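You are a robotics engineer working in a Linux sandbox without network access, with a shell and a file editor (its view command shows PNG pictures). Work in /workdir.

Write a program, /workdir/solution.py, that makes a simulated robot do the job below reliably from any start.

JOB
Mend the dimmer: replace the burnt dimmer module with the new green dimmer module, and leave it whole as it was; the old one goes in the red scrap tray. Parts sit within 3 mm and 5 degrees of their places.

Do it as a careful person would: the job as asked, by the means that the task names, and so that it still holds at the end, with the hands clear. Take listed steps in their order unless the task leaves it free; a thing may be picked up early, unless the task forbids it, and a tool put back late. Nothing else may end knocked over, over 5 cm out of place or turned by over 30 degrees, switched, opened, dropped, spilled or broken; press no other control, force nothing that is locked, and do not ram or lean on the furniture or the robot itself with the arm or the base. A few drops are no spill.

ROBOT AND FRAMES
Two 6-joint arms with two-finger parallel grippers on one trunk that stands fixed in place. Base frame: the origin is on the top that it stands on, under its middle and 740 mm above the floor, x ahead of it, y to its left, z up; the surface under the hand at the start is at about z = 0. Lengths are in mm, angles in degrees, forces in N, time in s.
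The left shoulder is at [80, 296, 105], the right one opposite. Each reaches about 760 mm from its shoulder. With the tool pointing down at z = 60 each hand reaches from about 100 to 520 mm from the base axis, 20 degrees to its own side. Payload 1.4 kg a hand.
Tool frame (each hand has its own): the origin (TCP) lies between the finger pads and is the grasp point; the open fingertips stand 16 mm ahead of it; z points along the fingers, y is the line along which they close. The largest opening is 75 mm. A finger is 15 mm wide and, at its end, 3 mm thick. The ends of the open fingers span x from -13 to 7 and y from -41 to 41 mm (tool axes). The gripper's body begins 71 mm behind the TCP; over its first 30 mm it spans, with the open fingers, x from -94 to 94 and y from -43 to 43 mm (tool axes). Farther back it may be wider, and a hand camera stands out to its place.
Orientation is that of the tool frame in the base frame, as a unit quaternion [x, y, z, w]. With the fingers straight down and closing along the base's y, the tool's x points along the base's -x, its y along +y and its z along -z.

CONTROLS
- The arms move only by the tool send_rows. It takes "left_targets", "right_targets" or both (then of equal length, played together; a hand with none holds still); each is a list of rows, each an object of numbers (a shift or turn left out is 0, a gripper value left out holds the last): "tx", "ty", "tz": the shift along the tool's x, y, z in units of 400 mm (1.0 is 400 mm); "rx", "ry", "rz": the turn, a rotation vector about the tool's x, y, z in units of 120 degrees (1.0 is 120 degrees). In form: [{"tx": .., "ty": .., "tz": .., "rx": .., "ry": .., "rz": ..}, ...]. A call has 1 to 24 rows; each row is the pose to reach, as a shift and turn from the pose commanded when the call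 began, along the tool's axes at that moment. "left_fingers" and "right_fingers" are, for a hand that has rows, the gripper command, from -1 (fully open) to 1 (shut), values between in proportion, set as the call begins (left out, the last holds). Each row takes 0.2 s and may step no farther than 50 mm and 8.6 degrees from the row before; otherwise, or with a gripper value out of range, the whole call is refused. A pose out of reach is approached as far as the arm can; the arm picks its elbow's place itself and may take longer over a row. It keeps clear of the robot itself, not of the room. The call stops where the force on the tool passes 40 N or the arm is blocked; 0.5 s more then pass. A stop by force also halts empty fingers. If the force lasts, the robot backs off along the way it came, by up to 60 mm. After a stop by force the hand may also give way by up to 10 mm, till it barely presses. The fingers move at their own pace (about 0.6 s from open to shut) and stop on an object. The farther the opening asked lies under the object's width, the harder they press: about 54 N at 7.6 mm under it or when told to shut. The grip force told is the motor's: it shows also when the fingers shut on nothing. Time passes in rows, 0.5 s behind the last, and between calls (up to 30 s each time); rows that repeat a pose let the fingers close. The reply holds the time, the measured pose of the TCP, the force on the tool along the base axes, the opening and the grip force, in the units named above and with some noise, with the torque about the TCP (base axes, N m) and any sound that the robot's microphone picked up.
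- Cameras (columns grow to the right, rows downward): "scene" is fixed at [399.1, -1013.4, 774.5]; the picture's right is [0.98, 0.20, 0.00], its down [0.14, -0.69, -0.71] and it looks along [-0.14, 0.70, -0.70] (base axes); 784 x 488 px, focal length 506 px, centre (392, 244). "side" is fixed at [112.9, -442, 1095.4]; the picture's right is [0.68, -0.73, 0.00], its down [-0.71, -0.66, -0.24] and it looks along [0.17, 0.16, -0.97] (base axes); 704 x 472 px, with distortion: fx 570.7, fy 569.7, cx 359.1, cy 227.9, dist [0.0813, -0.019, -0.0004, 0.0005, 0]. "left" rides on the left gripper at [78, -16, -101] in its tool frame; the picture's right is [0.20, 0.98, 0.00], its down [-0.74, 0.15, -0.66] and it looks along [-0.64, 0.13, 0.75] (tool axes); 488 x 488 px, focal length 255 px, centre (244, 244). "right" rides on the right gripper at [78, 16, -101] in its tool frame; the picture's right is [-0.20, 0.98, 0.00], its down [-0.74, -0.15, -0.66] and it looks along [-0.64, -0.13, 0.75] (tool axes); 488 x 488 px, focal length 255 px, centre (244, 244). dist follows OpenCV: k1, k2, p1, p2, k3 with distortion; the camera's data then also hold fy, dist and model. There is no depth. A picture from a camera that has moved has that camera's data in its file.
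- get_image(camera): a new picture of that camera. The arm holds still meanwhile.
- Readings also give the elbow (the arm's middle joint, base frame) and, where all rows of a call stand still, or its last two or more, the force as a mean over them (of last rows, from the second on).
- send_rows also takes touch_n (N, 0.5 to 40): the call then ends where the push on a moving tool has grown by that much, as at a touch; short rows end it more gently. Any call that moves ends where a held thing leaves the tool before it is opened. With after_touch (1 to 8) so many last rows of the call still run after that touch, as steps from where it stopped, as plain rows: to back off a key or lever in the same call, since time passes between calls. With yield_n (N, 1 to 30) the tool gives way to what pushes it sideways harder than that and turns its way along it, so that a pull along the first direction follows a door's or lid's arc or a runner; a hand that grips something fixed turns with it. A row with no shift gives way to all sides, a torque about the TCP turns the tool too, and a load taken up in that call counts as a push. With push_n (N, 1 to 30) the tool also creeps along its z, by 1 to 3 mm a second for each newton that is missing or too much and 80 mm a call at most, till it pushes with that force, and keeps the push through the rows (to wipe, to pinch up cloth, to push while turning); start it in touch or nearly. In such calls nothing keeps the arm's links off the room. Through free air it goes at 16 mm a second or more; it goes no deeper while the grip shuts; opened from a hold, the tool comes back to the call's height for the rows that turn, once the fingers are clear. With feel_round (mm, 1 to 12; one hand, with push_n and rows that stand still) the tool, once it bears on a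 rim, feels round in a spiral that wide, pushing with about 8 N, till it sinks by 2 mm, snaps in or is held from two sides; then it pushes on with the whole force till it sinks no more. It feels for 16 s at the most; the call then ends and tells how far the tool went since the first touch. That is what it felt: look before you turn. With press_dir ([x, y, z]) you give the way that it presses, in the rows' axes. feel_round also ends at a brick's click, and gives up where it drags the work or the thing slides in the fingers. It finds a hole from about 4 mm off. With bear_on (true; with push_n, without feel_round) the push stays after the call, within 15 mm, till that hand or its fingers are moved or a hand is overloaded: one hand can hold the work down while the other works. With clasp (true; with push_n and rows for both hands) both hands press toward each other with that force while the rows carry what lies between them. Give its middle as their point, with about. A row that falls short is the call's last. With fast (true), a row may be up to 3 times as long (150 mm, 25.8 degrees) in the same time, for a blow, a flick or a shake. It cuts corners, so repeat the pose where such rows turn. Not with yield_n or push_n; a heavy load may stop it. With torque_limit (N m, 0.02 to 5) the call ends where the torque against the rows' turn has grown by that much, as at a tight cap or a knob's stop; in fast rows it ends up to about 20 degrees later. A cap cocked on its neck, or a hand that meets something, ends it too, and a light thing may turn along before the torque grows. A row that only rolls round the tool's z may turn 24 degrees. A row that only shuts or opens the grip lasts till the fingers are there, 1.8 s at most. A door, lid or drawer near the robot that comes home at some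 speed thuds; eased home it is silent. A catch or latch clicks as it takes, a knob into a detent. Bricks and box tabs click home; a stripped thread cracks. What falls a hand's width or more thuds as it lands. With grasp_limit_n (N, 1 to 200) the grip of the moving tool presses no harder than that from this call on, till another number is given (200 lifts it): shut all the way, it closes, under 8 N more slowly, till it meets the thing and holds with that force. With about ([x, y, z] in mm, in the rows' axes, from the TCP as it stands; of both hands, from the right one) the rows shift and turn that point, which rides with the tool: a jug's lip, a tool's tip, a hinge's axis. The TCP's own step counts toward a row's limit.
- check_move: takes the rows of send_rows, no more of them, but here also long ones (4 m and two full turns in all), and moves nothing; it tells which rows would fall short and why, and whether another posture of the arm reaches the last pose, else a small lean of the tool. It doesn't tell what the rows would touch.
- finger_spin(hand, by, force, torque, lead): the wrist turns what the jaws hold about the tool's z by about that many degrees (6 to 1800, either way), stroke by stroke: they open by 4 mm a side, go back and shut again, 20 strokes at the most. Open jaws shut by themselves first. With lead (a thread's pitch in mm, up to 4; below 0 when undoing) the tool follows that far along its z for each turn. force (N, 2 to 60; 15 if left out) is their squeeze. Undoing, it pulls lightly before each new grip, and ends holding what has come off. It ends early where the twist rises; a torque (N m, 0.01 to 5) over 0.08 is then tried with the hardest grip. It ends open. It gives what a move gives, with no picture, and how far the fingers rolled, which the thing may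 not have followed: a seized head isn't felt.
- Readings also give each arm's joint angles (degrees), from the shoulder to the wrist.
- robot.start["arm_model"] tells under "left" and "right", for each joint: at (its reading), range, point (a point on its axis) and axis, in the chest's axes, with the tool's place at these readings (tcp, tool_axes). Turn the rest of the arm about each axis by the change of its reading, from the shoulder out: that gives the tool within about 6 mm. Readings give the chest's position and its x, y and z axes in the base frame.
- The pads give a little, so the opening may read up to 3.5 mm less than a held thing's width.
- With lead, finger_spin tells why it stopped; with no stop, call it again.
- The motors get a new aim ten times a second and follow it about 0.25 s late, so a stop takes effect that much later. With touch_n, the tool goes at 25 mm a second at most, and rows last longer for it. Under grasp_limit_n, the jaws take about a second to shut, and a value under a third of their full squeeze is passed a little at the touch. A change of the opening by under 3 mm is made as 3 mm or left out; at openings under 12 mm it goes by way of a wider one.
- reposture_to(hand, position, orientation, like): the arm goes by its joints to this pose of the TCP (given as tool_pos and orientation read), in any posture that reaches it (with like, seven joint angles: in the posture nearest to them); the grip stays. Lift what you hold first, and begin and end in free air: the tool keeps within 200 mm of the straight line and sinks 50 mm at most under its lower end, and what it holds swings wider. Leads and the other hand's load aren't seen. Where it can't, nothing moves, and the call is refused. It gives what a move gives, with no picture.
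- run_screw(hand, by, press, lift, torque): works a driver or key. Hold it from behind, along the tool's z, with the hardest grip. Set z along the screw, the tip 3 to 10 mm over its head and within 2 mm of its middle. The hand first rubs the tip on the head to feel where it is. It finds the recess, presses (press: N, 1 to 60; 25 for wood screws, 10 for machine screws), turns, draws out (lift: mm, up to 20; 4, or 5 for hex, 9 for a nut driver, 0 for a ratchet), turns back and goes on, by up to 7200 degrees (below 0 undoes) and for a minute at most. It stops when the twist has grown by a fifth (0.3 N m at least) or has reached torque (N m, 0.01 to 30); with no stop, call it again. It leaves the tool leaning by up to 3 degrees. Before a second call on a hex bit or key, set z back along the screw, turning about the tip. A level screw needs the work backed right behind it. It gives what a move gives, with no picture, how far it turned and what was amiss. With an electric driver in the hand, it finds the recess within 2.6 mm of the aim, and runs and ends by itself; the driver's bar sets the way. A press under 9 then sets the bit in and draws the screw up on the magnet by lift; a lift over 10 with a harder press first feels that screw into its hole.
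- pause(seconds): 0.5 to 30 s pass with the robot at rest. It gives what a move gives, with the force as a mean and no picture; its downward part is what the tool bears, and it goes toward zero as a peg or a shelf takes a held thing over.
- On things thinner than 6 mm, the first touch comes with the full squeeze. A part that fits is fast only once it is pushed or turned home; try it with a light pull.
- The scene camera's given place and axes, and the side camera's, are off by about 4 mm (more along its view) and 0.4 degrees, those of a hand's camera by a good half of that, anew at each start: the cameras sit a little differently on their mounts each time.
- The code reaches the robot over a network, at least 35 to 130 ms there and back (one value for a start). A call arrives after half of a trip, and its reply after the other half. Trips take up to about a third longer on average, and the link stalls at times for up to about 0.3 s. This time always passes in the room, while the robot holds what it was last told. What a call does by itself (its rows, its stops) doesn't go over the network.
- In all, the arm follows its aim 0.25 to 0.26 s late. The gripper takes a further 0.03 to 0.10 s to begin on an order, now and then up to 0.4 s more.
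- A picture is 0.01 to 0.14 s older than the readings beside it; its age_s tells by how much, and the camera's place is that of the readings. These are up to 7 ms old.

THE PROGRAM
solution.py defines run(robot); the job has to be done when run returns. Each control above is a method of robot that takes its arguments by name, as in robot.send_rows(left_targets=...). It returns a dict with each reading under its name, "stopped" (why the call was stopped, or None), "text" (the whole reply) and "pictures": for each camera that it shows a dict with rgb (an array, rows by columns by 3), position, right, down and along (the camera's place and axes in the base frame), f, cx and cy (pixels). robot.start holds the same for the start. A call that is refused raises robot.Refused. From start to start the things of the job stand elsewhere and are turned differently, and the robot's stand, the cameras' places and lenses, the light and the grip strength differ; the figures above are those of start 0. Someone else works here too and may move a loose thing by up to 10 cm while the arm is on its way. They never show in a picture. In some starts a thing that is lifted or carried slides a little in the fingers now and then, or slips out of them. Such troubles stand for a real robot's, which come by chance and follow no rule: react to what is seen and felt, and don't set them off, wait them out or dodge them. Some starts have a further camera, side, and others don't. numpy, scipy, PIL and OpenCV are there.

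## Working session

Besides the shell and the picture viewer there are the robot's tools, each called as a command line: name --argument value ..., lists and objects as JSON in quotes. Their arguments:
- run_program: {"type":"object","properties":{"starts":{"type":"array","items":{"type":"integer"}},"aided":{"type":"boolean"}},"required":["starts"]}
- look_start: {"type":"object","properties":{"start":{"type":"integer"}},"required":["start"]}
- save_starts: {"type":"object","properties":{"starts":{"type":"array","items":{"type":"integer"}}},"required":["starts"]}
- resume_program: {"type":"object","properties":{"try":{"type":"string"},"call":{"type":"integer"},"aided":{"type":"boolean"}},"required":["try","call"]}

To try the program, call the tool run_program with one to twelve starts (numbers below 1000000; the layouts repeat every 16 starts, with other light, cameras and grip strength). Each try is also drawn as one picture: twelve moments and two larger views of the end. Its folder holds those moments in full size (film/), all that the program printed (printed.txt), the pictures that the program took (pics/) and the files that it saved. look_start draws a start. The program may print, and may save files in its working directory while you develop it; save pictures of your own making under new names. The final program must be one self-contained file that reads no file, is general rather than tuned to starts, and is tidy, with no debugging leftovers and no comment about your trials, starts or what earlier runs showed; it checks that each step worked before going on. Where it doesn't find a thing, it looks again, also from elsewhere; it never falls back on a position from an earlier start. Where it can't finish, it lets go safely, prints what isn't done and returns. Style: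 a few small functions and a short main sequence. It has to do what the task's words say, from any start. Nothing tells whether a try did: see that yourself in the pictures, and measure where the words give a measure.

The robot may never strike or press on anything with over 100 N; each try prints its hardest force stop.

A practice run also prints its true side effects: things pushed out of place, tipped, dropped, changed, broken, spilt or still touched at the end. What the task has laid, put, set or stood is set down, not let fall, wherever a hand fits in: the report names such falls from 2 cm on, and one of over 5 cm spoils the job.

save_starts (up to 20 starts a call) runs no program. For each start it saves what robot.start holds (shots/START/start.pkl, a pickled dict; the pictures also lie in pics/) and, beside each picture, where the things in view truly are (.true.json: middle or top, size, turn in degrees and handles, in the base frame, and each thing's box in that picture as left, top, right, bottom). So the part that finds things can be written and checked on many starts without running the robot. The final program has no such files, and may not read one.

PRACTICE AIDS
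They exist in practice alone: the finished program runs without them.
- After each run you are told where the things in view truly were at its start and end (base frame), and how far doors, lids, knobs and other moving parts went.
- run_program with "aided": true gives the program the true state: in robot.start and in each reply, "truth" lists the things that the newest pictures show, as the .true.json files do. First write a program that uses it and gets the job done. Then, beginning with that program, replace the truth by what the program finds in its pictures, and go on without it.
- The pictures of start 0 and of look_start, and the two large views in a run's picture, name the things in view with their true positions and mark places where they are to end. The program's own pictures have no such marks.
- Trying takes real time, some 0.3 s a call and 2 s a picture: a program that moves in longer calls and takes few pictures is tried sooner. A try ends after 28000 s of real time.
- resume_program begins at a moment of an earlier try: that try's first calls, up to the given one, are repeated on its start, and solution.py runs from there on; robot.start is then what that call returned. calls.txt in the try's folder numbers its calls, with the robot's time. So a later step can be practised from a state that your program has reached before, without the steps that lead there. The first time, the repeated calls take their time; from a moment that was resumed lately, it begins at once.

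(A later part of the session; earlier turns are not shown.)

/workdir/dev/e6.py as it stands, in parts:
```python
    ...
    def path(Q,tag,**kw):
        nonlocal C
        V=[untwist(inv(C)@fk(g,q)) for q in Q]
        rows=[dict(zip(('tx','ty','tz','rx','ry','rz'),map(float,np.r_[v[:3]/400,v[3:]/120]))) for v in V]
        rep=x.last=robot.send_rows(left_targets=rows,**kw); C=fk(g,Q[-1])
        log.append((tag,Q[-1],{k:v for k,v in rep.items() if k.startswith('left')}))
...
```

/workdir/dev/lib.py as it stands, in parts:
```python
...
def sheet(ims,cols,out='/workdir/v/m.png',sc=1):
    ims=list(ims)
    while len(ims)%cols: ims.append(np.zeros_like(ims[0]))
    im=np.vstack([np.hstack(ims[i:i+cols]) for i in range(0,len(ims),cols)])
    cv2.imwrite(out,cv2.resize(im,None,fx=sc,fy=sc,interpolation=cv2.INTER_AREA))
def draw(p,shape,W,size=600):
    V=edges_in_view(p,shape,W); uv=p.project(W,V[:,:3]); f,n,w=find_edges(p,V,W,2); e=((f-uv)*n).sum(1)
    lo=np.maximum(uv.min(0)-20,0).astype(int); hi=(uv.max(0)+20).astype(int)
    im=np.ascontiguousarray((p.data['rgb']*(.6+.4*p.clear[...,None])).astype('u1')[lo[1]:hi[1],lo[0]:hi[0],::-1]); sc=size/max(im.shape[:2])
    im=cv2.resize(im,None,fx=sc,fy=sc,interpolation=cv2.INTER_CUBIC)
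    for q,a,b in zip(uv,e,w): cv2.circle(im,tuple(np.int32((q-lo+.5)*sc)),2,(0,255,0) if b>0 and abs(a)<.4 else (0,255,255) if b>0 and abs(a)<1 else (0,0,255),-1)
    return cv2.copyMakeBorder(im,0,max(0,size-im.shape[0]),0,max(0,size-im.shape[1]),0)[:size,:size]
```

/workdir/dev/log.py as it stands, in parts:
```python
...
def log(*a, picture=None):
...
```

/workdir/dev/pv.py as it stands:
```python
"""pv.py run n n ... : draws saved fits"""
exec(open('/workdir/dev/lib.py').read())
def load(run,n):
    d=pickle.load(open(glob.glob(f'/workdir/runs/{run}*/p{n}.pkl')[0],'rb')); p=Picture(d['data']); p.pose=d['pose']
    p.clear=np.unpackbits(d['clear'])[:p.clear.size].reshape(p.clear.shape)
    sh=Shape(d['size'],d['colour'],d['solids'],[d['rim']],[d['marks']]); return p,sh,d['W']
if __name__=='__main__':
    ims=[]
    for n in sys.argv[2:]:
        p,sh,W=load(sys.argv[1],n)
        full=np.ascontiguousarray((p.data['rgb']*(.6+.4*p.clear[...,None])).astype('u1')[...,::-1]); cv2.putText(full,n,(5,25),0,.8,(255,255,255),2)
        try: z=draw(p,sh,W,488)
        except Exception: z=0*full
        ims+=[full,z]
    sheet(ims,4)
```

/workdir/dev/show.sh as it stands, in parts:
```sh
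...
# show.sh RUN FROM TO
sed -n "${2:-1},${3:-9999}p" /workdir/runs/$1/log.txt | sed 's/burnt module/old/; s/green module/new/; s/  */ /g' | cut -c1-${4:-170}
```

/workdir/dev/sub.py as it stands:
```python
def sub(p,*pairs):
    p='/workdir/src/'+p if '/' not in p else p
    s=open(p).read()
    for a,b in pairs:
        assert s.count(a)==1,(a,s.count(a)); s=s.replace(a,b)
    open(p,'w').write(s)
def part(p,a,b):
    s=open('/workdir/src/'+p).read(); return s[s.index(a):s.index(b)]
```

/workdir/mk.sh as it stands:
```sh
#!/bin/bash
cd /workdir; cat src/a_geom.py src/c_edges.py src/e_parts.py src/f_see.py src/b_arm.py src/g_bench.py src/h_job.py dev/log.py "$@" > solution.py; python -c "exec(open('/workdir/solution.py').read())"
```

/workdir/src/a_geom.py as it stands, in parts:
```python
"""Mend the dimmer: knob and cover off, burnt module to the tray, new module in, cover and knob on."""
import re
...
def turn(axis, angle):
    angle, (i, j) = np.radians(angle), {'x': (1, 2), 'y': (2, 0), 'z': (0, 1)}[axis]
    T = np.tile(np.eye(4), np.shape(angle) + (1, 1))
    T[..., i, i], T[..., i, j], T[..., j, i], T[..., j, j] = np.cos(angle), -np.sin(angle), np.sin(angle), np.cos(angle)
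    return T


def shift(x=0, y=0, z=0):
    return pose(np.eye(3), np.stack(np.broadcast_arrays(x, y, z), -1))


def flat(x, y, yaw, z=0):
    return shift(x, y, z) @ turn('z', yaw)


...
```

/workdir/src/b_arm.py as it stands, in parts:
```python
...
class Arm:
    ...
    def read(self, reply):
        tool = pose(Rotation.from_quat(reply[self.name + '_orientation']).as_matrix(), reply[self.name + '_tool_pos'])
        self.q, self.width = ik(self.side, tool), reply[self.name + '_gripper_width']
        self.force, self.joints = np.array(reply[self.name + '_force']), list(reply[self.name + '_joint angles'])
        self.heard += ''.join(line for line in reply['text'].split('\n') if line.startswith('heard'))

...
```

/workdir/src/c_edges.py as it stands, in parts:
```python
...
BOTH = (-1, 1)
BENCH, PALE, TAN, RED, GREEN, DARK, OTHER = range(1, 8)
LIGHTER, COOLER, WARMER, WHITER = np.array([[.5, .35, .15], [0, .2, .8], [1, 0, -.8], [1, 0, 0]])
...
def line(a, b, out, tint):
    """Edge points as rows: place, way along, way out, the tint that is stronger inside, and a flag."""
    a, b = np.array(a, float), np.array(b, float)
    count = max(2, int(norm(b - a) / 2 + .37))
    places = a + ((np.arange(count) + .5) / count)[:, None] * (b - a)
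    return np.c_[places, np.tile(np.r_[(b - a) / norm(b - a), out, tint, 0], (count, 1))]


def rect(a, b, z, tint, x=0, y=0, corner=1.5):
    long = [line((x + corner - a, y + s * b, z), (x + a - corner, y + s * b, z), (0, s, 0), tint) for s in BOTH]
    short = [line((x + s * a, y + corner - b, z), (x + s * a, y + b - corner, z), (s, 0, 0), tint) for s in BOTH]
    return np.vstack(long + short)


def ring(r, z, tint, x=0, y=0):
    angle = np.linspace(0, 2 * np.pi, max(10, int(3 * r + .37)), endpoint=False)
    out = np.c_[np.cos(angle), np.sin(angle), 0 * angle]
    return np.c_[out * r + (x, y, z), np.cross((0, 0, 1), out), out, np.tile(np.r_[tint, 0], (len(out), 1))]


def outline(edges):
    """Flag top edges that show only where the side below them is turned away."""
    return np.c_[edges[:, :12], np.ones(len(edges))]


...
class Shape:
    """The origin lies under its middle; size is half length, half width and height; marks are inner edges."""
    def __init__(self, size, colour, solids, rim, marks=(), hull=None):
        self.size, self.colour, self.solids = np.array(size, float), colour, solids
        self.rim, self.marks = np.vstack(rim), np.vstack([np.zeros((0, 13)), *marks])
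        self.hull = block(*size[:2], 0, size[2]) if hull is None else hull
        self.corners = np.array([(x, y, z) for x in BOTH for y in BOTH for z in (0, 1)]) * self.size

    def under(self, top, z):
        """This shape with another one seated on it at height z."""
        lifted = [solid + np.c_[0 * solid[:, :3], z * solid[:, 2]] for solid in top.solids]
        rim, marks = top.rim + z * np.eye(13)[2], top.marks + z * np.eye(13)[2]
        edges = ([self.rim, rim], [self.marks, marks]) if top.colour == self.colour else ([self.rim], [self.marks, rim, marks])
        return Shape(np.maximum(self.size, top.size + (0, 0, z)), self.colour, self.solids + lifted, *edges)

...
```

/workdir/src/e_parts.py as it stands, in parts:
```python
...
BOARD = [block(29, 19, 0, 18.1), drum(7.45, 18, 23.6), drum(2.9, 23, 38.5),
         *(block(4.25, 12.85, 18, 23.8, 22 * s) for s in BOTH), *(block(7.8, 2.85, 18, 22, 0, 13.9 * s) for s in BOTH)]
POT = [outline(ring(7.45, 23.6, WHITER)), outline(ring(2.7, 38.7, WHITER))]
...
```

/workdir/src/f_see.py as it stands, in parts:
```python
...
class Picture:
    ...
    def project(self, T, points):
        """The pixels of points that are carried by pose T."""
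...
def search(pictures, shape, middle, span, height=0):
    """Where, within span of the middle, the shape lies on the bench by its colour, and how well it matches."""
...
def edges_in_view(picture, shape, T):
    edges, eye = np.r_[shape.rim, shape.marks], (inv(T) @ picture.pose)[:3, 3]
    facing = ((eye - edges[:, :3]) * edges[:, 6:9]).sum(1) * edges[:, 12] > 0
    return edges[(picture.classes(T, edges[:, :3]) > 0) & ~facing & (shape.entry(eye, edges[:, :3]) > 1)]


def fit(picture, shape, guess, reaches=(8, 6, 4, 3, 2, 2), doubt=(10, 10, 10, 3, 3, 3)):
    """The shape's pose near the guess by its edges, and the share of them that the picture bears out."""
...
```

```bash
cd /workdir; f(){ sed -n "$2,$3p" runs/$1/log.txt | grep -v "^    miss\|  lower\|  press\|  pull\|learn" | sed -E 's/true:.*(burnt module[^|]*).*/true: \1/; s/burnt module/old/; s/green module/new/; s/  +/ /g' | cut -c1-150; }; f 055_start401 78 226; echo; f 055_start405 88 200
```

```text
STEP put the old in the tray call 83 t 168.2
choose old [(60, 'left'), (53, 'left'), (48, 'left'), (35, 'left'), (-46, 'right'), (17, 'right'), (2, 'right'), (-82, 'right')] 
 travel right spread 20 least 29.92 ends 29.92 high 0.0 
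 travel left spread 20 least 0.17 ends 0.17 high 0.0 
 spot dimmer 0.99 [211.97 91.24 1.78 0.3 -1.14 -90.29] [p10]
 true: old [207 95 24] y-90 t0
 offset 0.98 [ -0.38 0.87 54.4 -0.95 -179.73 0.16] [-0.4 -1.5 0.7] [p11]
 true: old [207 95 24] y-90 t0
take old left 37.2 [-0.18 0. 0.4 -0.05 0. 0.47] 
 held old 1.0 [ 0.07 -0.02 27.91] [ 0.11 -0.02 -0.3 -0.61 0.77 -0.14] 
 travel left spread 20 least 26.78 ends 26.78 high 16.89 
 !! 101 send_rows [] stopped in row 4 (left hand): the held thing left the tool; the commanded pose is now the measured one
 stop [-0.2 -0.3 -1.4] [-0.34 0.49 0.29 -0.27 0.49 -0.48] 
trouble: the left arm was stopped: stopped in row 4 (left hand): the held thing left the tool; the commanded pose is now the measured one
 at call 101
 true: old [253 120 25] y-90 t26
choose old [(10, 'left'), (9, 'left'), (10, 'left'), (4, 'left'), (-34, 'right'), (-33, 'right'), (-38, 'right')] 
 travel left spread 20 least 32.0 ends 32.0 high 0.0 
 spot old 0.74 [251.01 129.1 13.54 -3.53 2.51 -89.77] [p12]
 true: old [253 120 25] y-90 t26
 travel left spread 20 least 29.76 ends 29.76 high 0.0 
 spot old 0.62 [256.4 114.97 -7.73 0.36 0.24 -89.75] [p13]
 true: old [253 120 25] y-90 t26
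 travel left spread 20 least 31.02 ends 31.02 high 0.0 
 spot old 0.69 [257.54 125.67 15.22 -1.7 -1.98 -87.81] [p14]
 true: old [253 120 25] y-90 t26
 travel left spread 20 least 31.23 ends 31.23 high 0.0 
 spot old 0.55 [254.68 108.33 -36.88 0.53 0.28 -89.21] [p15]
 true: old [253 120 25] y-90 t26
 travel left spread 20 least 35.53 ends 35.53 high 0.0 
 spot old 0.64 [254.55 117.68 -6.12 1.01 1.85 -87.63] [p16]
 true: old [253 120 25] y-90 t26
 travel left spread 20 least 35.44 ends 35.44 high 0.0 
 spot old 0.63 [251.24 120.48 1.68 1.31 -0.96 -89.34] [p17]
 true: old [253 120 25] y-90 t26
 travel left spread 20 least 41.12 ends 41.12 high 0.0 
 spot old 0.61 [255.17 109.32 -44.53 0.66 0.29 -89.05] [p18]
 true: old [253 120 25] y-90 t26
 travel left spread 20 least 34.06 ends 34.06 high 0.0 
 spot old 0.64 [256.31 109.7 -11.17 0.32 0.17 -89.51] [p19]
 true: old [253 120 25] y-90 t26
trouble: the old is not where it was expected
 at call 121
 true: old [253 120 25] y-90 t26
 travel left spread 20 least 33.1 ends 33.1 high 0.0 
 spot old 0.46 [256.54 132.85 -10.48 -0.56 -0.04 -32.47] [p20]
 true: old [253 120 25] y-90 t26
 travel left spread 20 least 32.96 ends 32.96 high 0.0 
 spot old 0.9 [ 228.26 -46.73 -3.82 -0.35 -0.74 -119.23] [p21]
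 true: old [253 120 25] y-90 t26
choose old [(73, 'left'), (58, 'left'), (60, 'left'), (43, 'left'), (31, 'right'), (28, 'right'), (22, 'right'), (4, 'right')] 
 travel left spread 20 least 32.0 ends 32.0 high 0.0 
 spot old 0.74 [ 223.15 -48.41 -9.51 0.54 -0.29 -119. ] [p22]
 true: old [253 120 25] y-90 t26
 travel left spread 20 least 32.0 ends 32.0 high 0.0 
 spot old 0.67 [ 236.68 -63.29 -30.91 0.35 -0.55 -119.04] [p23]
 true: old [253 120 25] y-90 t26
 travel left spread 20 least 31.25 ends 31.25 high 0.0 
 spot old 0.83 [ 220.6 -44.21 -7.46 -0.81 -0.74 -119.18] [p24]
 true: old [253 120 25] y-90 t26
 travel left spread 20 least 35.47 ends 35.47 high 0.0 
 offset 0.66 [ 1.2 -5.11 43.51 0.91 -179.79 -0.03] [-0.3 -0.2 0.7] [p25]
 true: old [253 120 25] y-90 t26
 spot old 0.68 [ 226.64 -46. 3.15 -0.4 0.45 -119.83] [p26]
 true: old [253 120 25] y-90 t26
trouble: the old is not where it was seen
 at call 136
 true: old [253 120 25] y-90 t26
choose old [(78, 'left'), (57, 'left'), (63, 'left'), (49, 'left'), (29, 'right'), (38, 'right'), (27, 'right'), (14, 'right')] 
 travel left spread 20 least 32.0 ends 32.0 high 0.0 
 spot old 0.72 [ 225.35 -47.74 -7.25 0.05 -0.6 -118.42] [p27]
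 true: old [253 120 25] y-90 t26
 travel left spread 20 least 29.13 ends 29.13 high 0.0 
 spot old 0.69 [ 226.71 -41.08 6.89 -0.13 -0.36 -119.55] [p28]
 true: old [253 120 25] y-90 t26
 travel left spread 20 least 30.4 ends 30.4 high 0.0 
 spot old 0.68 [ 222.75 -42.54 -4.47 -0.36 -1.13 -119.42] [p29]
 true: old [253 120 25] y-90 t26
 travel left spread 20 least 32.94 ends 32.94 high 0.0 
 spot old 0.56 [ 229.65 -46.16 -5.03 0.31 -0.21 -119.6 ] [p30]
 true: old [253 120 25] y-90 t26
 travel left spread 20 least 35.45 ends 40.67 high 0.0 
 spot old 0.76 [ 226.52 -47.26 -8.26 -0.4 -0.07 -117.86] [p31]
 true: old [253 120 25] y-90 t26
 travel left spread 20 least 32.68 ends 32.68 high 0.0 
 offset 0.61 [ 0.88 0.96 37.31 1.1 -179.87 -0.2 ] [-1.3 -0.1 0.6] [p32]
 true: old [253 120 25] y-90 t26
 spot old 0.66 [ 226.21 -47.89 -1.5 -0.2 -1.67 -118.29] [p33]
 true: old [253 120 25] y-90 t26
trouble: the old is not where it was seen
 at call 153
 true: old [253 120 25] y-90 t26
choose old [(83, 'left'), (71, 'left'), (68, 'left'), (73, 'left'), (43, 'right'), (40, 'right'), (20, 'right'), (-1, 'right')] 
 travel left spread 20 least 32.0 ends 32.0 high 0.0 
 spot old 0.66 [ 225.43 -44.92 -1.49 0.43 -1.06 -119.15] [p34]
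 true: old [253 120 25] y-90 t26
 travel left spread 20 least 31.3 ends 31.3 high 0.0 
 spot old 0.68 [ 239.22 -60.17 -25.54 -0.49 -0.22 -119.23] [p35]
 true: old [253 120 25] y-90 t26
 travel left spread 20 least 30.69 ends 30.69 high 0.0 
 spot old 0.65 [ 221.91 -40.29 -0.07 -0.8 -0.89 -119.55] [p36]
 true: old [253 120 25] y-90 t26
 travel left spread 20 least 33.81 ends 33.81 high 0.0 
 spot old 0.63 [ 237.54 -55.04 -30.64 -0.27 0.43 -119.53] [p37]
 true: old [253 120 25] y-90 t26
 travel left spread 20 least 34.29 ends 38.01 high 0.0 
 spot old 0.69 [ 224.55 -46.75 -6.08 -0.81 0.01 -118.82] [p38]
 true: old [253 120 25] y-90 t26
trouble: the old is not where it was expected
 at call 167
 true: old [253 120 25] y-90 t26
 travel left spread 20 least 29.39 ends 29.39 high 0.0 
 travel right spread 20 least 29.76 ends 29.76 high 0.0 
 spot old 0.6 [256.7 136.23 -22.32 0.73 0.72 -89.42] [p39]
 true: old [253 120 25] y-90 t26
 travel right spread 20 least 25.52 ends 29.92 high 0.0 
 travel left spread 20 least 29.34 ends 29.34 high 0.0 
 spot old 0.53 [256. 125.07 -2.2 0.67 0.29 -89.37] [p40]
 true: old [253 120 25] y-90 t26
 travel left spread 20 least 29.39 ends 29.39 high 0.0 
 travel right spread 20 least 29.73 ends 29.73 high 0.0 
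 spot old 0.81 [ 225.61 -33.5 -10.93 -0.82 -1.15 -118.93] [p41]
 true: old [253 120 25] y-90 t26
choose old [(76, 'left'), (93, 'left'), (75, 'left'), (87, 'left'), (25, 'right'), (16, 'right'), (44, 'right'), (44, 'right')] 
 travel right spread 20 least 29.92 ends 29.92 high 0.0 
 travel left spread 20 least 29.35 ends 29.35 high 0.0 
 spot old 0.66 [ 224.44 -45.78 -3.28 0.46 0.1 -118.98] [p42]
 true: old [253 120 25] y-90 t26
 travel left spread 20 least 33.69 ends 33.69 high 0.0 
 spot old 0.85 [ 226.13 -39.71 7.07 0.22 0.47 -119.62] [p43]
 true: old [253 120 25] y-90 t26
 travel left spread 20 least 26.82 ends 26.82 high 0.0 
 offset 0.79 [ 1. 0.75 50.64 -0.34 159.88 -0.06] [-1.2 -0.1 0.8] [p44]
 true: old [253 120 25] y-90 t26
 spot old 0.79 [ 227.82 -38.44 6.17 0.35 0.97 -119.55] [p45]
 true: old [253 120 25] y-90 t26
take old left 37.1 [ 2.19 -0.37 -0.07 -0.12 0.33 -0.38] 
 !! 198 send_rows [] stopped in row 5 (left hand): the held thing left the tool; the commanded pose is now the measured one
 stop [-0.2 -0.2 -0.3] [ 0.24 0.45 0.34 -0.27 0.82 -0.44] 
trouble: the left arm was stopped: stopped in row 5 (left hand): the held thing left the tool; the commanded pose is now the measured one
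 at call 198
 true: old [253 120 25] y-90 t26

 spot dimmer 1.0 [294.83 -32.65 0.97 0.02 0.65 60.74] [p11]
 true: old [294 -34 24] y61 t0
 offset 0.99 [ -3.71 -0.28 55.29 0.14 -179.76 -0.04] [-0.2 -0.3 0.9] [p12]
 true: old [294 -34 24] y61 t0
 offset 1.0 [ 0.7 1.17 54.93 -0.5 -179.74 -0.48] [-1.2 -2.8 -0.1] [p13]
 true: old [294 -34 24] y61 t0
take old right 37.1 [-1.32 1.38 0.15 -0.27 -0.23 -0.08] 
 held old 0.98 [ 0.69 -0.18 28.88] [ 0.74 -0.18 -1.04 0.65 0.64 0.37] 
 travel right spread 20 least 26.25 ends 26.25 high 21.02 
 !! 107 send_rows [] stopped in row 6 (right hand): the held thing left the tool; the commanded pose is now the measured one
 stop [ 0.3 -0.3 0.2] [-0.5 0.62 -0.56 -0.3 -0.34 -0.49] 
trouble: the right arm was stopped: stopped in row 6 (right hand): the held thing left the tool; the commanded pose is now the measured one
 at call 107
 true: old [259 -49 32] y94 t0
choose old [(35, 'left'), (53, 'left'), (48, 'left'), (35, 'left'), (63, 'right'), (56, 'right'), (51, 'right'), (-61, 'right')] 
 travel right spread 20 least 20.0 ends 20.0 high 0.0 
 spot old 0.99 [262.8 -44.17 10.78 -1.05 1.33 92.55] [p14]
 true: old [259 -49 32] y94 t0
 travel right spread 20 least 19.41 ends 19.41 high 0.0 
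 offset 0.98 [ -1.21 1.19 51.41 -0.16 -179.61 -0.95] [-0.7 -0.5 0.3] [p15]
 true: old [259 -49 32] y94 t0
take old right 37.2 [-1.2 0.14 0.64 -0.63 -0.39 -0.12] 
 !! 119 send_rows [] stopped in row 8 (right hand): the held thing left the tool; the commanded pose is now the measured one
 stop [ 0.1 -0.9 0.1] [-0.04 -0.01 0. 0. 0.02 -0.03] 
trouble: the right arm was stopped: stopped in row 8 (right hand): the held thing left the tool; the commanded pose is now the measured one
 at call 119
 true: old [207 -44 18] y88 t150
choose old [(62, 'left'), (61, 'left'), (61, 'left'), (48, 'left'), (68, 'right'), (64, 'right'), (56, 'right'), (-26, 'right')] 
 travel right spread 20 least 20.0 ends 20.0 high 0.0 
 spot old 0.34 [237.78 -7.07 -19.25 -0.5 -0.26 89.65] [p16]
 true: old [227 -37 19] y78 t90
 travel right spread 20 least 18.59 ends 18.59 high 0.0 
 spot old 0.41 [225.1 -29.19 -15.39 0.22 -1.27 75.81] [p17]
 true: old [227 -37 19] y78 t90
 travel right spread 20 least 20.0 ends 20.0 high 0.0 
 spot old 0.4 [255.17 2.96 -26.23 0.07 0.38 71.94] [p18]
 true: old [227 -37 19] y78 t90
 travel right spread 20 least 18.3 ends 18.3 high 0.0 
 spot old 0.25 [255.72 -26.7 7.25 0.87 -0.22 170.82] [p19]
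 true: old [227 -37 19] y78 t90
 travel right spread 20 least 34.76 ends 46.34 high 0.0 
 spot old 0.41 [232.53 -31.48 -20.06 0.64 -0.66 75.53] [p20]
 true: old [227 -37 19] y78 t90
 travel right spread 20 least 41.05 ends 41.05 high 0.0 
 spot old 0.46 [243.52 -40.9 19.79 -0.19 0.19 78.5 ] [p21]
 true: old [227 -37 19] y78 t90
 travel right spread 20 least 27.96 ends 32.0 high 0.0 
 spot old 0.37 [239.6 4.41 -35.34 -0.05 -0.19 90.5 ] [p22]
 true: old [227 -37 19] y78 t90
trouble: the old is not where it was expected
 at call 137
 true: old [227 -37 19] y78 t90
 travel right spread 20 least 29.69 ends 29.69 high 0.0 
 travel left spread 20 least 29.52 ends 29.52 high 0.0 
 spot old 0.38 [243.97 -44.5 -11.06 -0.29 0.37 67.4 ] [p23]
 true: old [227 -37 19] y78 t90
 travel left spread 20 least 29.73 ends 29.73 high 0.0 
 travel right spread 20 least 29.54 ends 29.54 high 0.0 
 spot old 0.37 [240.09 -35.98 22.72 -0.77 -0.3 73.9 ] [p24]
 true: old [227 -37 19] y78 t90
 travel right spread 20 least 44.77 ends 44.77 high 0.0 
 spot old 0.23 [233.38 -6.1 -32.96 -0.31 0.32 91.08] [p25]
 true: old [227 -37 19] y78 t90
 travel right spread 20 least 33.15 ends 33.15 high 0.0 
 spot old 0.44 [260.44 -22.27 -19.21 -0.56 -0.43 44.54] [p26]
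 true: old [227 -37 19] y78 t90
 travel right spread 20 least 33.15 ends 33.15 high 0.0 
 spot old 0.6 [272.04 -17.41 -32.99 -0.2 -0.12 67.65] [p27]
 true: old [227 -37 19] y78 t90
 travel right spread 20 least 29.69 ends 29.69 high 0.0 
 travel left spread 20 least 29.64 ends 29.64 high 0.0 
 spot old 0.59 [319.08 21.38 11.56 -0.22 0.18 151.31] [p28]
 true: old [227 -37 19] y78 t90
 travel left spread 20 least 33.19 ends 33.19 high 0.0 
 spot old 0.54 [240.03 -30.37 10.89 -0.46 0.88 76.26] [p29]
 true: old [227 -37 19] y78 t90
 travel left spread 20 least 33.1 ends 33.1 high 0.0 
 spot old 0.54 [240.59 -22.85 10.63 1.67 -0.08 73.22] [p30]
 true: old [227 -37 19] y78 t90
 travel left spread 20 least 29.73 ends 29.73 high 0.0 
 travel right spread 20 least 29.54 ends 29.54 high 0.0 
 spot old 0.83 [ 349.08 -520.72 4.53 0.41 -2.25 89.27] [p31]
 true: old [227 -37 19] y78 t90
choose old [(83, 'right'), (62, 'right'), (79, 'right'), (42, 'right')] 
 travel right spread 20 least 26.87 ends 26.87 high 0.0 
 spot old 0.47 [ 354. -526.81 -3.55 -0.4 -1.64 85.58] [p32]
 true: old [227 -37 19] y78 t90
 travel right spread 20 least 27.07 ends 27.07 high 0.0 
 spot old 0.56 [ 356.57 -531.65 -9.54 1.15 -2.35 87.53] [p33]
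 true: old [227 -37 19] y78 t90
 travel right spread 20 least 26.84 ends 26.84 high 0.0 
 spot old 0.58 [ 347.36 -529.41 -13.7 0.57 0.88 87.82] [p34]
 true: old [227 -37 19] y78 t90
 travel right spread 20 least 27.91 ends 27.91 high 0.0 
 spot old 0.47 [ 356.31 -514.4 3.33 0.36 -2.27 86.83] [p35]
 true: old [227 -37 19] y78 t90
 travel right spread 20 least 37.6 ends 41.33 high 0.0 
 spot old 0.52 [ 356.8 -530.18 -10.05 -0.34 1.06 87.29] [p36]
 true: old [227 -37 19] y78 t90
 travel right spread 20 least 31.71 ends 35.6 high 0.0 
 spot old 0.57 [ 354.28 -524.36 0.18 0.31 -0.63 86.86] [p37]
 true: old [227 -37 19] y78 t90
trouble: the old is not where it was expected
 at call 177
 true: old [227 -37 19] y78 t90
 travel right spread 20 least 31.42 ends 34.78 high 0.0 
 spot old 0.67 [ 358.11 -532.49 -14.15 0.71 0.96 87.69] [p38]
 true: old [227 -37 19] y78 t90
```

```bash
cd /workdir; cat > /tmp/a.py <<'E'
import glob,re,numpy as np,os
for f in sorted(glob.glob('/workdir/runs/0[3-5]*/log.txt')):
    L=open(f).read().split('\n'); ev=[]; last=None; n=0
    for i,l in enumerate(L):
        m=re.match(r'take (.*) (left|right) ',l)
        if m: last=m[1]; n+=1; k=i
        m=re.match(r'  held (\D+) ([\d.]+) \[(.*?)\] \[(.*?)\]',l)
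        if m:
            d=np.array(m[4].split(),float)
            if float(m[2])>.6 and (np.linalg.norm(d[:3])>4.5 or abs(d[3:]).max()>5): ev.append(f'#{n} slide {m[1].split()[0]} {d[[0,2,4]].round(0).astype(int).tolist()}')
        if l.startswith('trouble') and ('left the' in l):
            t=[x for x in L[i:i+14] if 'true:' in x]
            key={'burnt module':'burnt','new module':'green','dimmer':'base'}.get(last,last)
            s=[re.search(key+r'[^|]*?(\d+)\] y-?\d+ t(\d+)',x) for x in t]; s=[x for x in s if x]
            ev.append(f'#{n} OUT {last.split()[0]} '+(f'z{s[-1][1]} t{s[-1][2]}' if s else ''))
    if any('OUT' in e for e in ev) or (ev and int(f.split('/')[3][:3])>=48): print(f.split('/')[3],'; '.join(ev))
E
python /tmp/a.py; ls -d runs/04[89]_* runs/05*_* | wc -l
```

```text
033_start7 #1 OUT knob ; #6 OUT cover 
038_start1 #6 slide cover [0, -17, 1]; #6 OUT cover z13 t0
048_start20 #4 slide burnt [2, 9, 10]
048_start27 #1 OUT dimmer z6 t0; #2 slide dimmer [-2, -12, 0]; #4 slide knob [1, -1, 0]
049_start20 #3 slide cover [0, -6, 0]
049_start27 #4 OUT burnt z23 t90; #5 slide new [-1, -6, 5]; #6 slide cover [0, -5, -2]
049_start36 #4 slide burnt [2, 2, 9]
049_start43 #1 OUT dimmer z6 t0
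050_start209 #5 OUT new z20 t0; #6 OUT new z20 t0
051_start308 #4 slide burnt [0, 10, -9]
051_start309 #4 OUT burnt z24 t0
051_start317 #4 OUT cover z13 t0; #6 OUT new z20 t0
051_start319 #4 slide burnt [4, 4, 0]
052_start315 #7 OUT knob z9 t0
053_start331 #2 slide knob [0, 3, 0]
055_start401 #4 OUT burnt z25 t26; #5 OUT burnt z25 t26
055_start405 #4 OUT burnt z32 t0; #5 OUT burnt z19 t90
62
```

```bash
cd /workdir; cat > /tmp/a.py <<'E'
exec(open('/workdir/dev/pv.py').read().split("if __name__")[0])
PAL=np.array([[0,0,0],[160,110,60],[255,255,255],[60,180,220],[0,0,255],[0,255,0],[40,40,40],[255,0,255]],'u1')
ims=[];ims2=[]
for run,n,c in [('055_start401',12,(253,120,20)),('055_start401',16,(253,120,20)),('055_start401',39,(253,120,20)),('055_start405',16,(227,-37,19)),('055_start405',19,(227,-37,19)),('055_start405',24,(227,-37,19))]:
    p,sh,W=load(run,n); u,v=np.int32(p.project(np.eye(4),np.array([c],float))[0]).clip(70,418)
    ims.append(cv2.resize(p.data['rgb'][v-70:v+70,u-70:u+70,::-1],(320,320),interpolation=cv2.INTER_CUBIC)); ims2.append(cv2.resize(PAL[p.colour*p.clear][v-70:v+70,u-70:u+70],(320,320),interpolation=0))
sheet(ims+ims2,6)
E
python /tmp/a.py
```

```text
(no output)
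```

View /workdir/v/m.png

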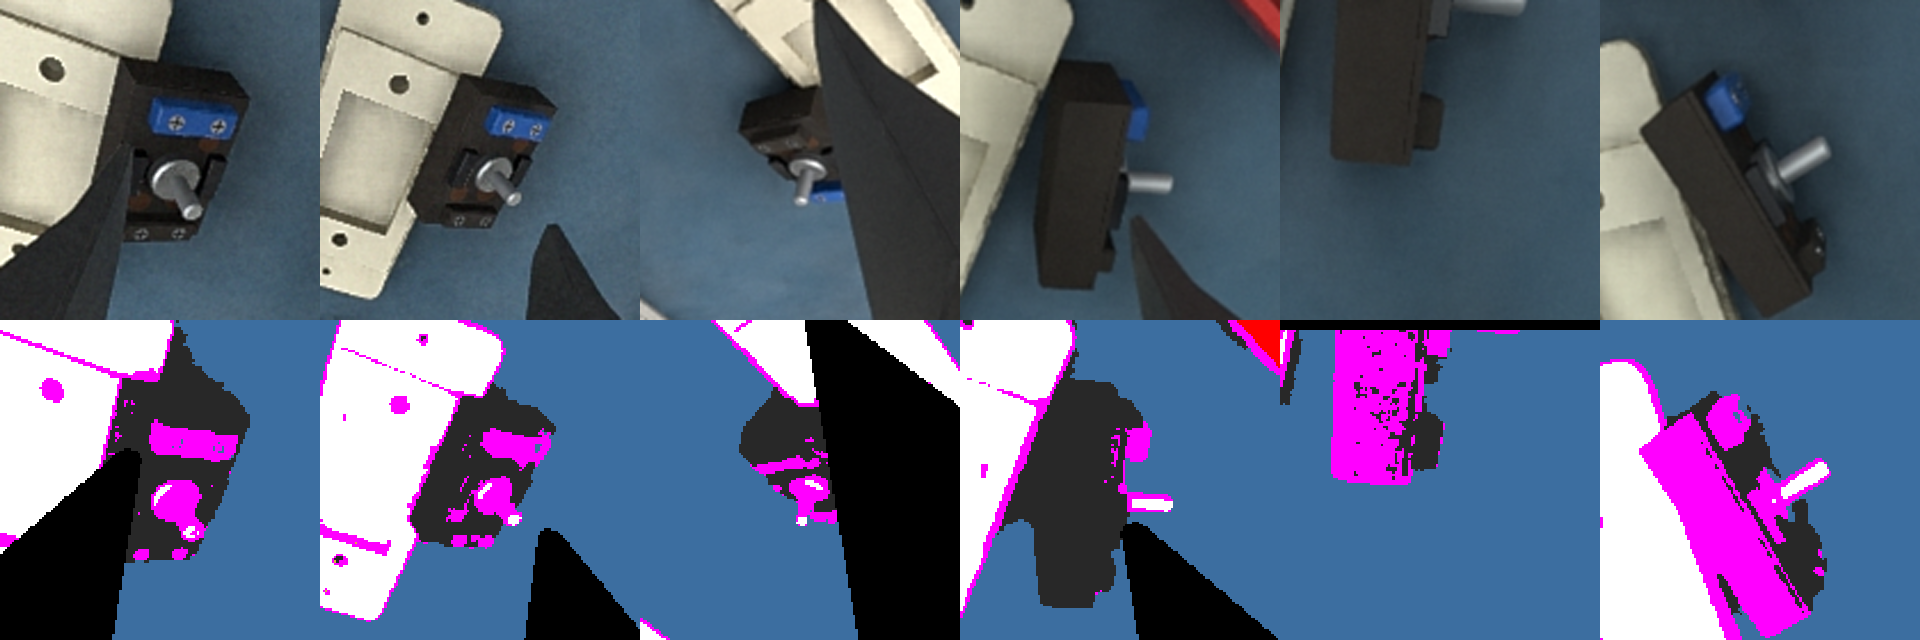

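```bash
cd /workdir; cp -r src old/src_055; cat > /tmp/e.py <<'E'
exec(open('/workdir/dev/sub.py').read())
sub('c_edges.py',
('the tint that is stronger inside, and a flag."""','the tint that is stronger inside, and a face (see outline)."""'),
('out, tint, 0], (count','out, tint, 0, 0, 0], (count'),
('np.r_[tint, 0], (len(out)','np.r_[tint, 0, 0, 0], (len(out)'),
('''def outline(edges):
    """Flag top edges that show only where the side below them is turned away."""
    return np.c_[edges[:, :12], np.ones(len(edges))]
''','''def outline(edges, face=(0, 0, 1)):
    """Edges that show only where their own side, or else the face with this normal, is turned away."""
    return np.c_[edges[:, :12], np.tile(face, (len(edges), 1))]
'''),
('np.zeros((0, 13))','np.zeros((0, 15))'),
('top.rim + z * np.eye(13)[2], top.marks + z * np.eye(13)[2]','top.rim + z * np.eye(15)[2], top.marks + z * np.eye(15)[2]'))
sub('f_see.py',
('''    facing = ((eye - edges[:, :3]) * edges[:, 6:9]).sum(1) * edges[:, 12] > 0
''','''    facing = np.all([((eye - edges[:, :3]) * normal).sum(1) > 0 for normal in (edges[:, 6:9], edges[:, 12:])], 0)
'''))
E
python /tmp/e.py; cat > /tmp/a.py <<'E'
exec(open('/workdir/dev/pv.py').read().split("if __name__")[0])
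exec(open('/workdir/dev/pv.py').read().split("if __name__")[0].replace("sh=Shape(d['size'],d['colour'],d['solids'],[d['rim']],[d['marks']])","sh=None"))
def body(lo):
    return np.vstack([outline(rect(29.1, 19.05, 18.1, -COOLER)), outline(rect(29, 19, lo, -COOLER),(0,0,-1))]+[outline(line((29*s,19*t,lo+1),(29*s,19*t,17),(s,0,0),-COOLER),(0,t,0)) for s in BOTH for t in BOTH])
ims=[]
for n in (16,17,24,25):
    p,_,W=load('055_start405',n)
    for lo in (0,1.6):
        sh=Shape((29,19,39),DARK,BOARD,[body(lo)],POT); best=(None,0)
        for yaw in (78,258):
          for r in (90,-90):
            for dx in (-8,0,8):
              for dy in (-8,0,8):
                best=max(best,fit(p,sh,flat(227+dx,-37+dy,yaw,19)@turn('x',r)@shift(z=-9),(12,8,6,4,3,2,2)),key=lambda r:r[1])
        print(n,lo,round(best[1],2),(best[0]@shift(z=9))[:3,3],best[0][:3,2]); ims.append(draw(p,sh,best[0],450))
sheet(ims,4)
E
python /tmp/a.py
```

```text
16 0 0.76 [241.64 -34.06  18.97] [-0.98  0.21  0.  ]
16 1.6 0.69 [241.38 -34.04  19.09] [-0.98  0.2   0.01]
17 0 0.78 [238.94 -33.87  17.2 ] [-0.97  0.23 -0.03]
17 1.6 0.75 [240.97 -34.97  18.44] [-0.98  0.2  -0.  ]
24 0 0.83 [239.52 -34.48  18.32] [-0.97  0.23 -0.01]
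24 1.6 0.82 [239.63 -34.76  19.4 ] [-0.98  0.21  0.02]Traceback (most recent call last):
  File "/tmp/a.py", line 15, in <module>
    print(n,lo,round(best[1],2),(best[0]@shift(z=9))[:3,3],best[0][:3,2]); ims.append(draw(p,sh,best[0],450))
                                 ~~~~~~~^~~~~~~~~~~
ValueError: matmul: Input operand 0 does not have enough dimensions (has 0, gufunc core with signature (n?,k),(k,m?)->(n?,m?) requires 1)
```

View /workdir/v/m.png

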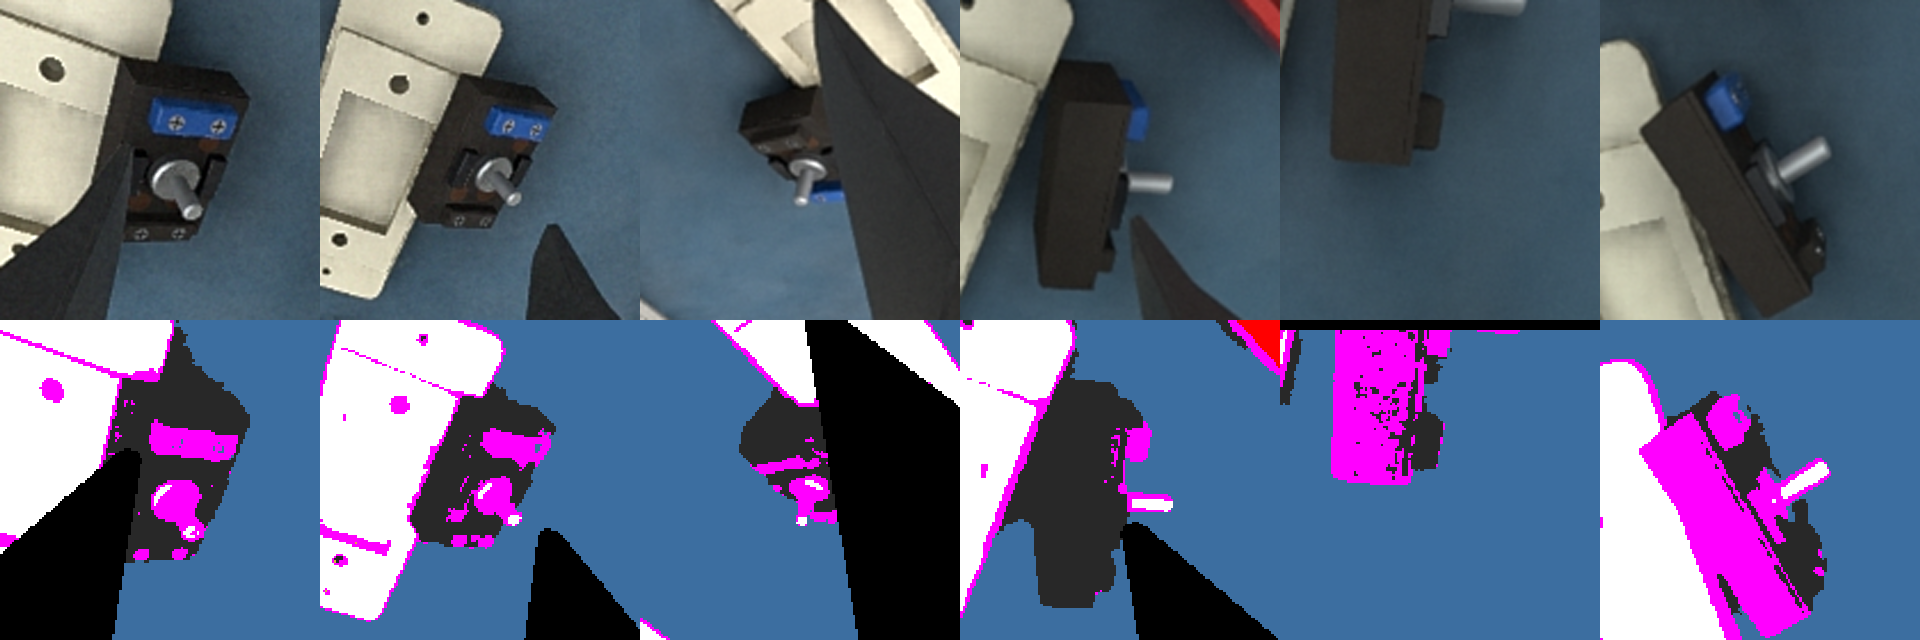

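```bash
cd /workdir; sed -i 's/for n in (16,17,24,25)/for n in (16,17,24)/; s/for lo in (0,1.6)/for lo in (0,)/; s/227+dx,-37+dy/239+dx,-35+dy/' /tmp/a.py; python /tmp/a.py
```

```text
16 0 0.75 [241.65 -34.11  19.06] [-0.98  0.21  0.  ]
17 0 0.77 [240.1  -34.49  17.69] [-0.98  0.19 -0.  ]
24 0 0.84 [239.27 -34.5   18.7 ] [-0.97  0.22 -0.02]
```

View /workdir/v/m.png

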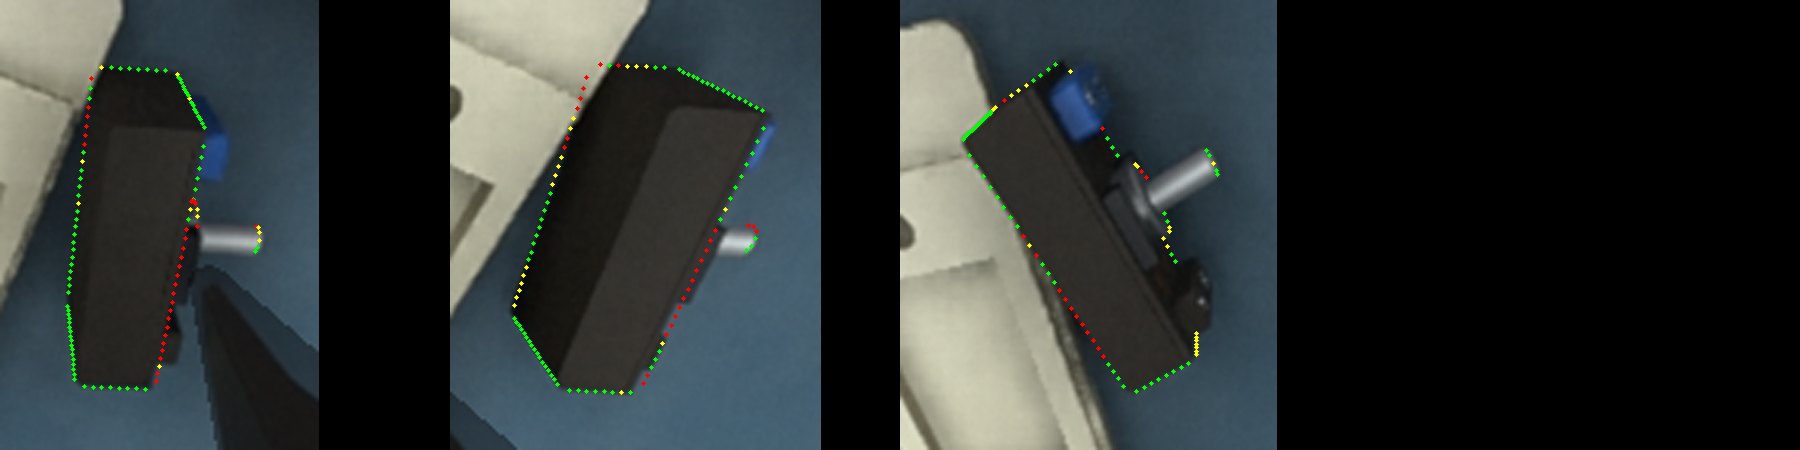

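```bash
cd /workdir; cat >> dev/pv.py <<'E'
E
sed -i "s/sh=Shape(d\['size'\],d\['colour'\],d\['solids'\],\[d\['rim'\]\],\[d\['marks'\]\])/w=lambda e: e if e.shape[1]==15 else np.c_[e[:,:12],0*e[:,:2],e[:,12]]; sh=Shape(d['size'],d['colour'],d['solids'],[w(d['rim'])],[w(d['marks'])])/" dev/pv.py
cat > /tmp/a.py <<'E'
exec(open('/workdir/dev/pv.py').read().split("if __name__")[0])
import os
# colour of the burnt module's faces, over many starts, where it was fitted well
rows=[]
for d in sorted(glob.glob('/workdir/runs/05[0135]_*')):
    L=open(d+'/log.txt').read(); run=os.path.basename(d)
    for m in list(re.finditer(r'(spot|offset) (new module )?([\d.]+) .*\[p(\d+)\]',L)):
        if m[2] is None or float(m[3])<.9: continue
        p,sh,W=load(run,m[4]); r,g,b=np.log(p.smooth+4).transpose(2,0,1); warm,green,light=r-b,g-(r+b)/2,(r+g+b)/3
        blue=(abs(warm+.42)<.25)&(abs(green-.05)<.08); light-=np.median(light[blue])
        eye=(inv(W)@p.pose)[:3,3]; s=np.sign(eye[0]); o=[]
        for pt in ((29*s,0,8),(32*s,0,0)):
            u,v=np.int32(p.project(W,np.array([pt],float))[0]+.5); o+=[warm[v,u],green[v,u],light[v,u]]
        rows.append(o+[np.median(warm[blue])]); break
r=np.array(rows); print(len(r),'side warm green light | shadow | bench warm'); print(np.percentile(r,[0,10,50,90,100],axis=0))
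for n in (16,19,24):
    p,sh,W=load('055_start405',n); r,g,b=np.log(p.smooth+4).transpose(2,0,1); warm,green,light=r-b,g-(r+b)/2,(r+g+b)/3
    blue=(abs(warm+.42)<.25)&(abs(green-.05)<.08); light-=np.median(light[blue]); u,v=np.int32(p.project(np.eye(4),np.array([[240,-34,38.]]))[0]); print(n,warm[v,u],green[v,u],light[v,u],np.median(warm[blue]))
E
python /tmp/a.py
```

```text
21 side warm green light | shadow | bench warm
[[-0.39 -0.01 -0.72 -0.49  0.02 -0.53 -0.49]
 [-0.36 -0.   -0.66 -0.46  0.02 -0.47 -0.47]
 [-0.3   0.02 -0.56 -0.39  0.04 -0.39 -0.42]
 [-0.24  0.04 -0.28 -0.34  0.06 -0.2  -0.37]
 [-0.06  0.28  0.07 -0.27  0.08 -0.15 -0.34]]
16 0.14922523 0.017864704 -0.73931956 -0.41023874
19 -0.047199965 0.023611546 -0.8360472 -0.42028522
24 0.1256938 0.017412186 -0.5415833 -0.41963625
```

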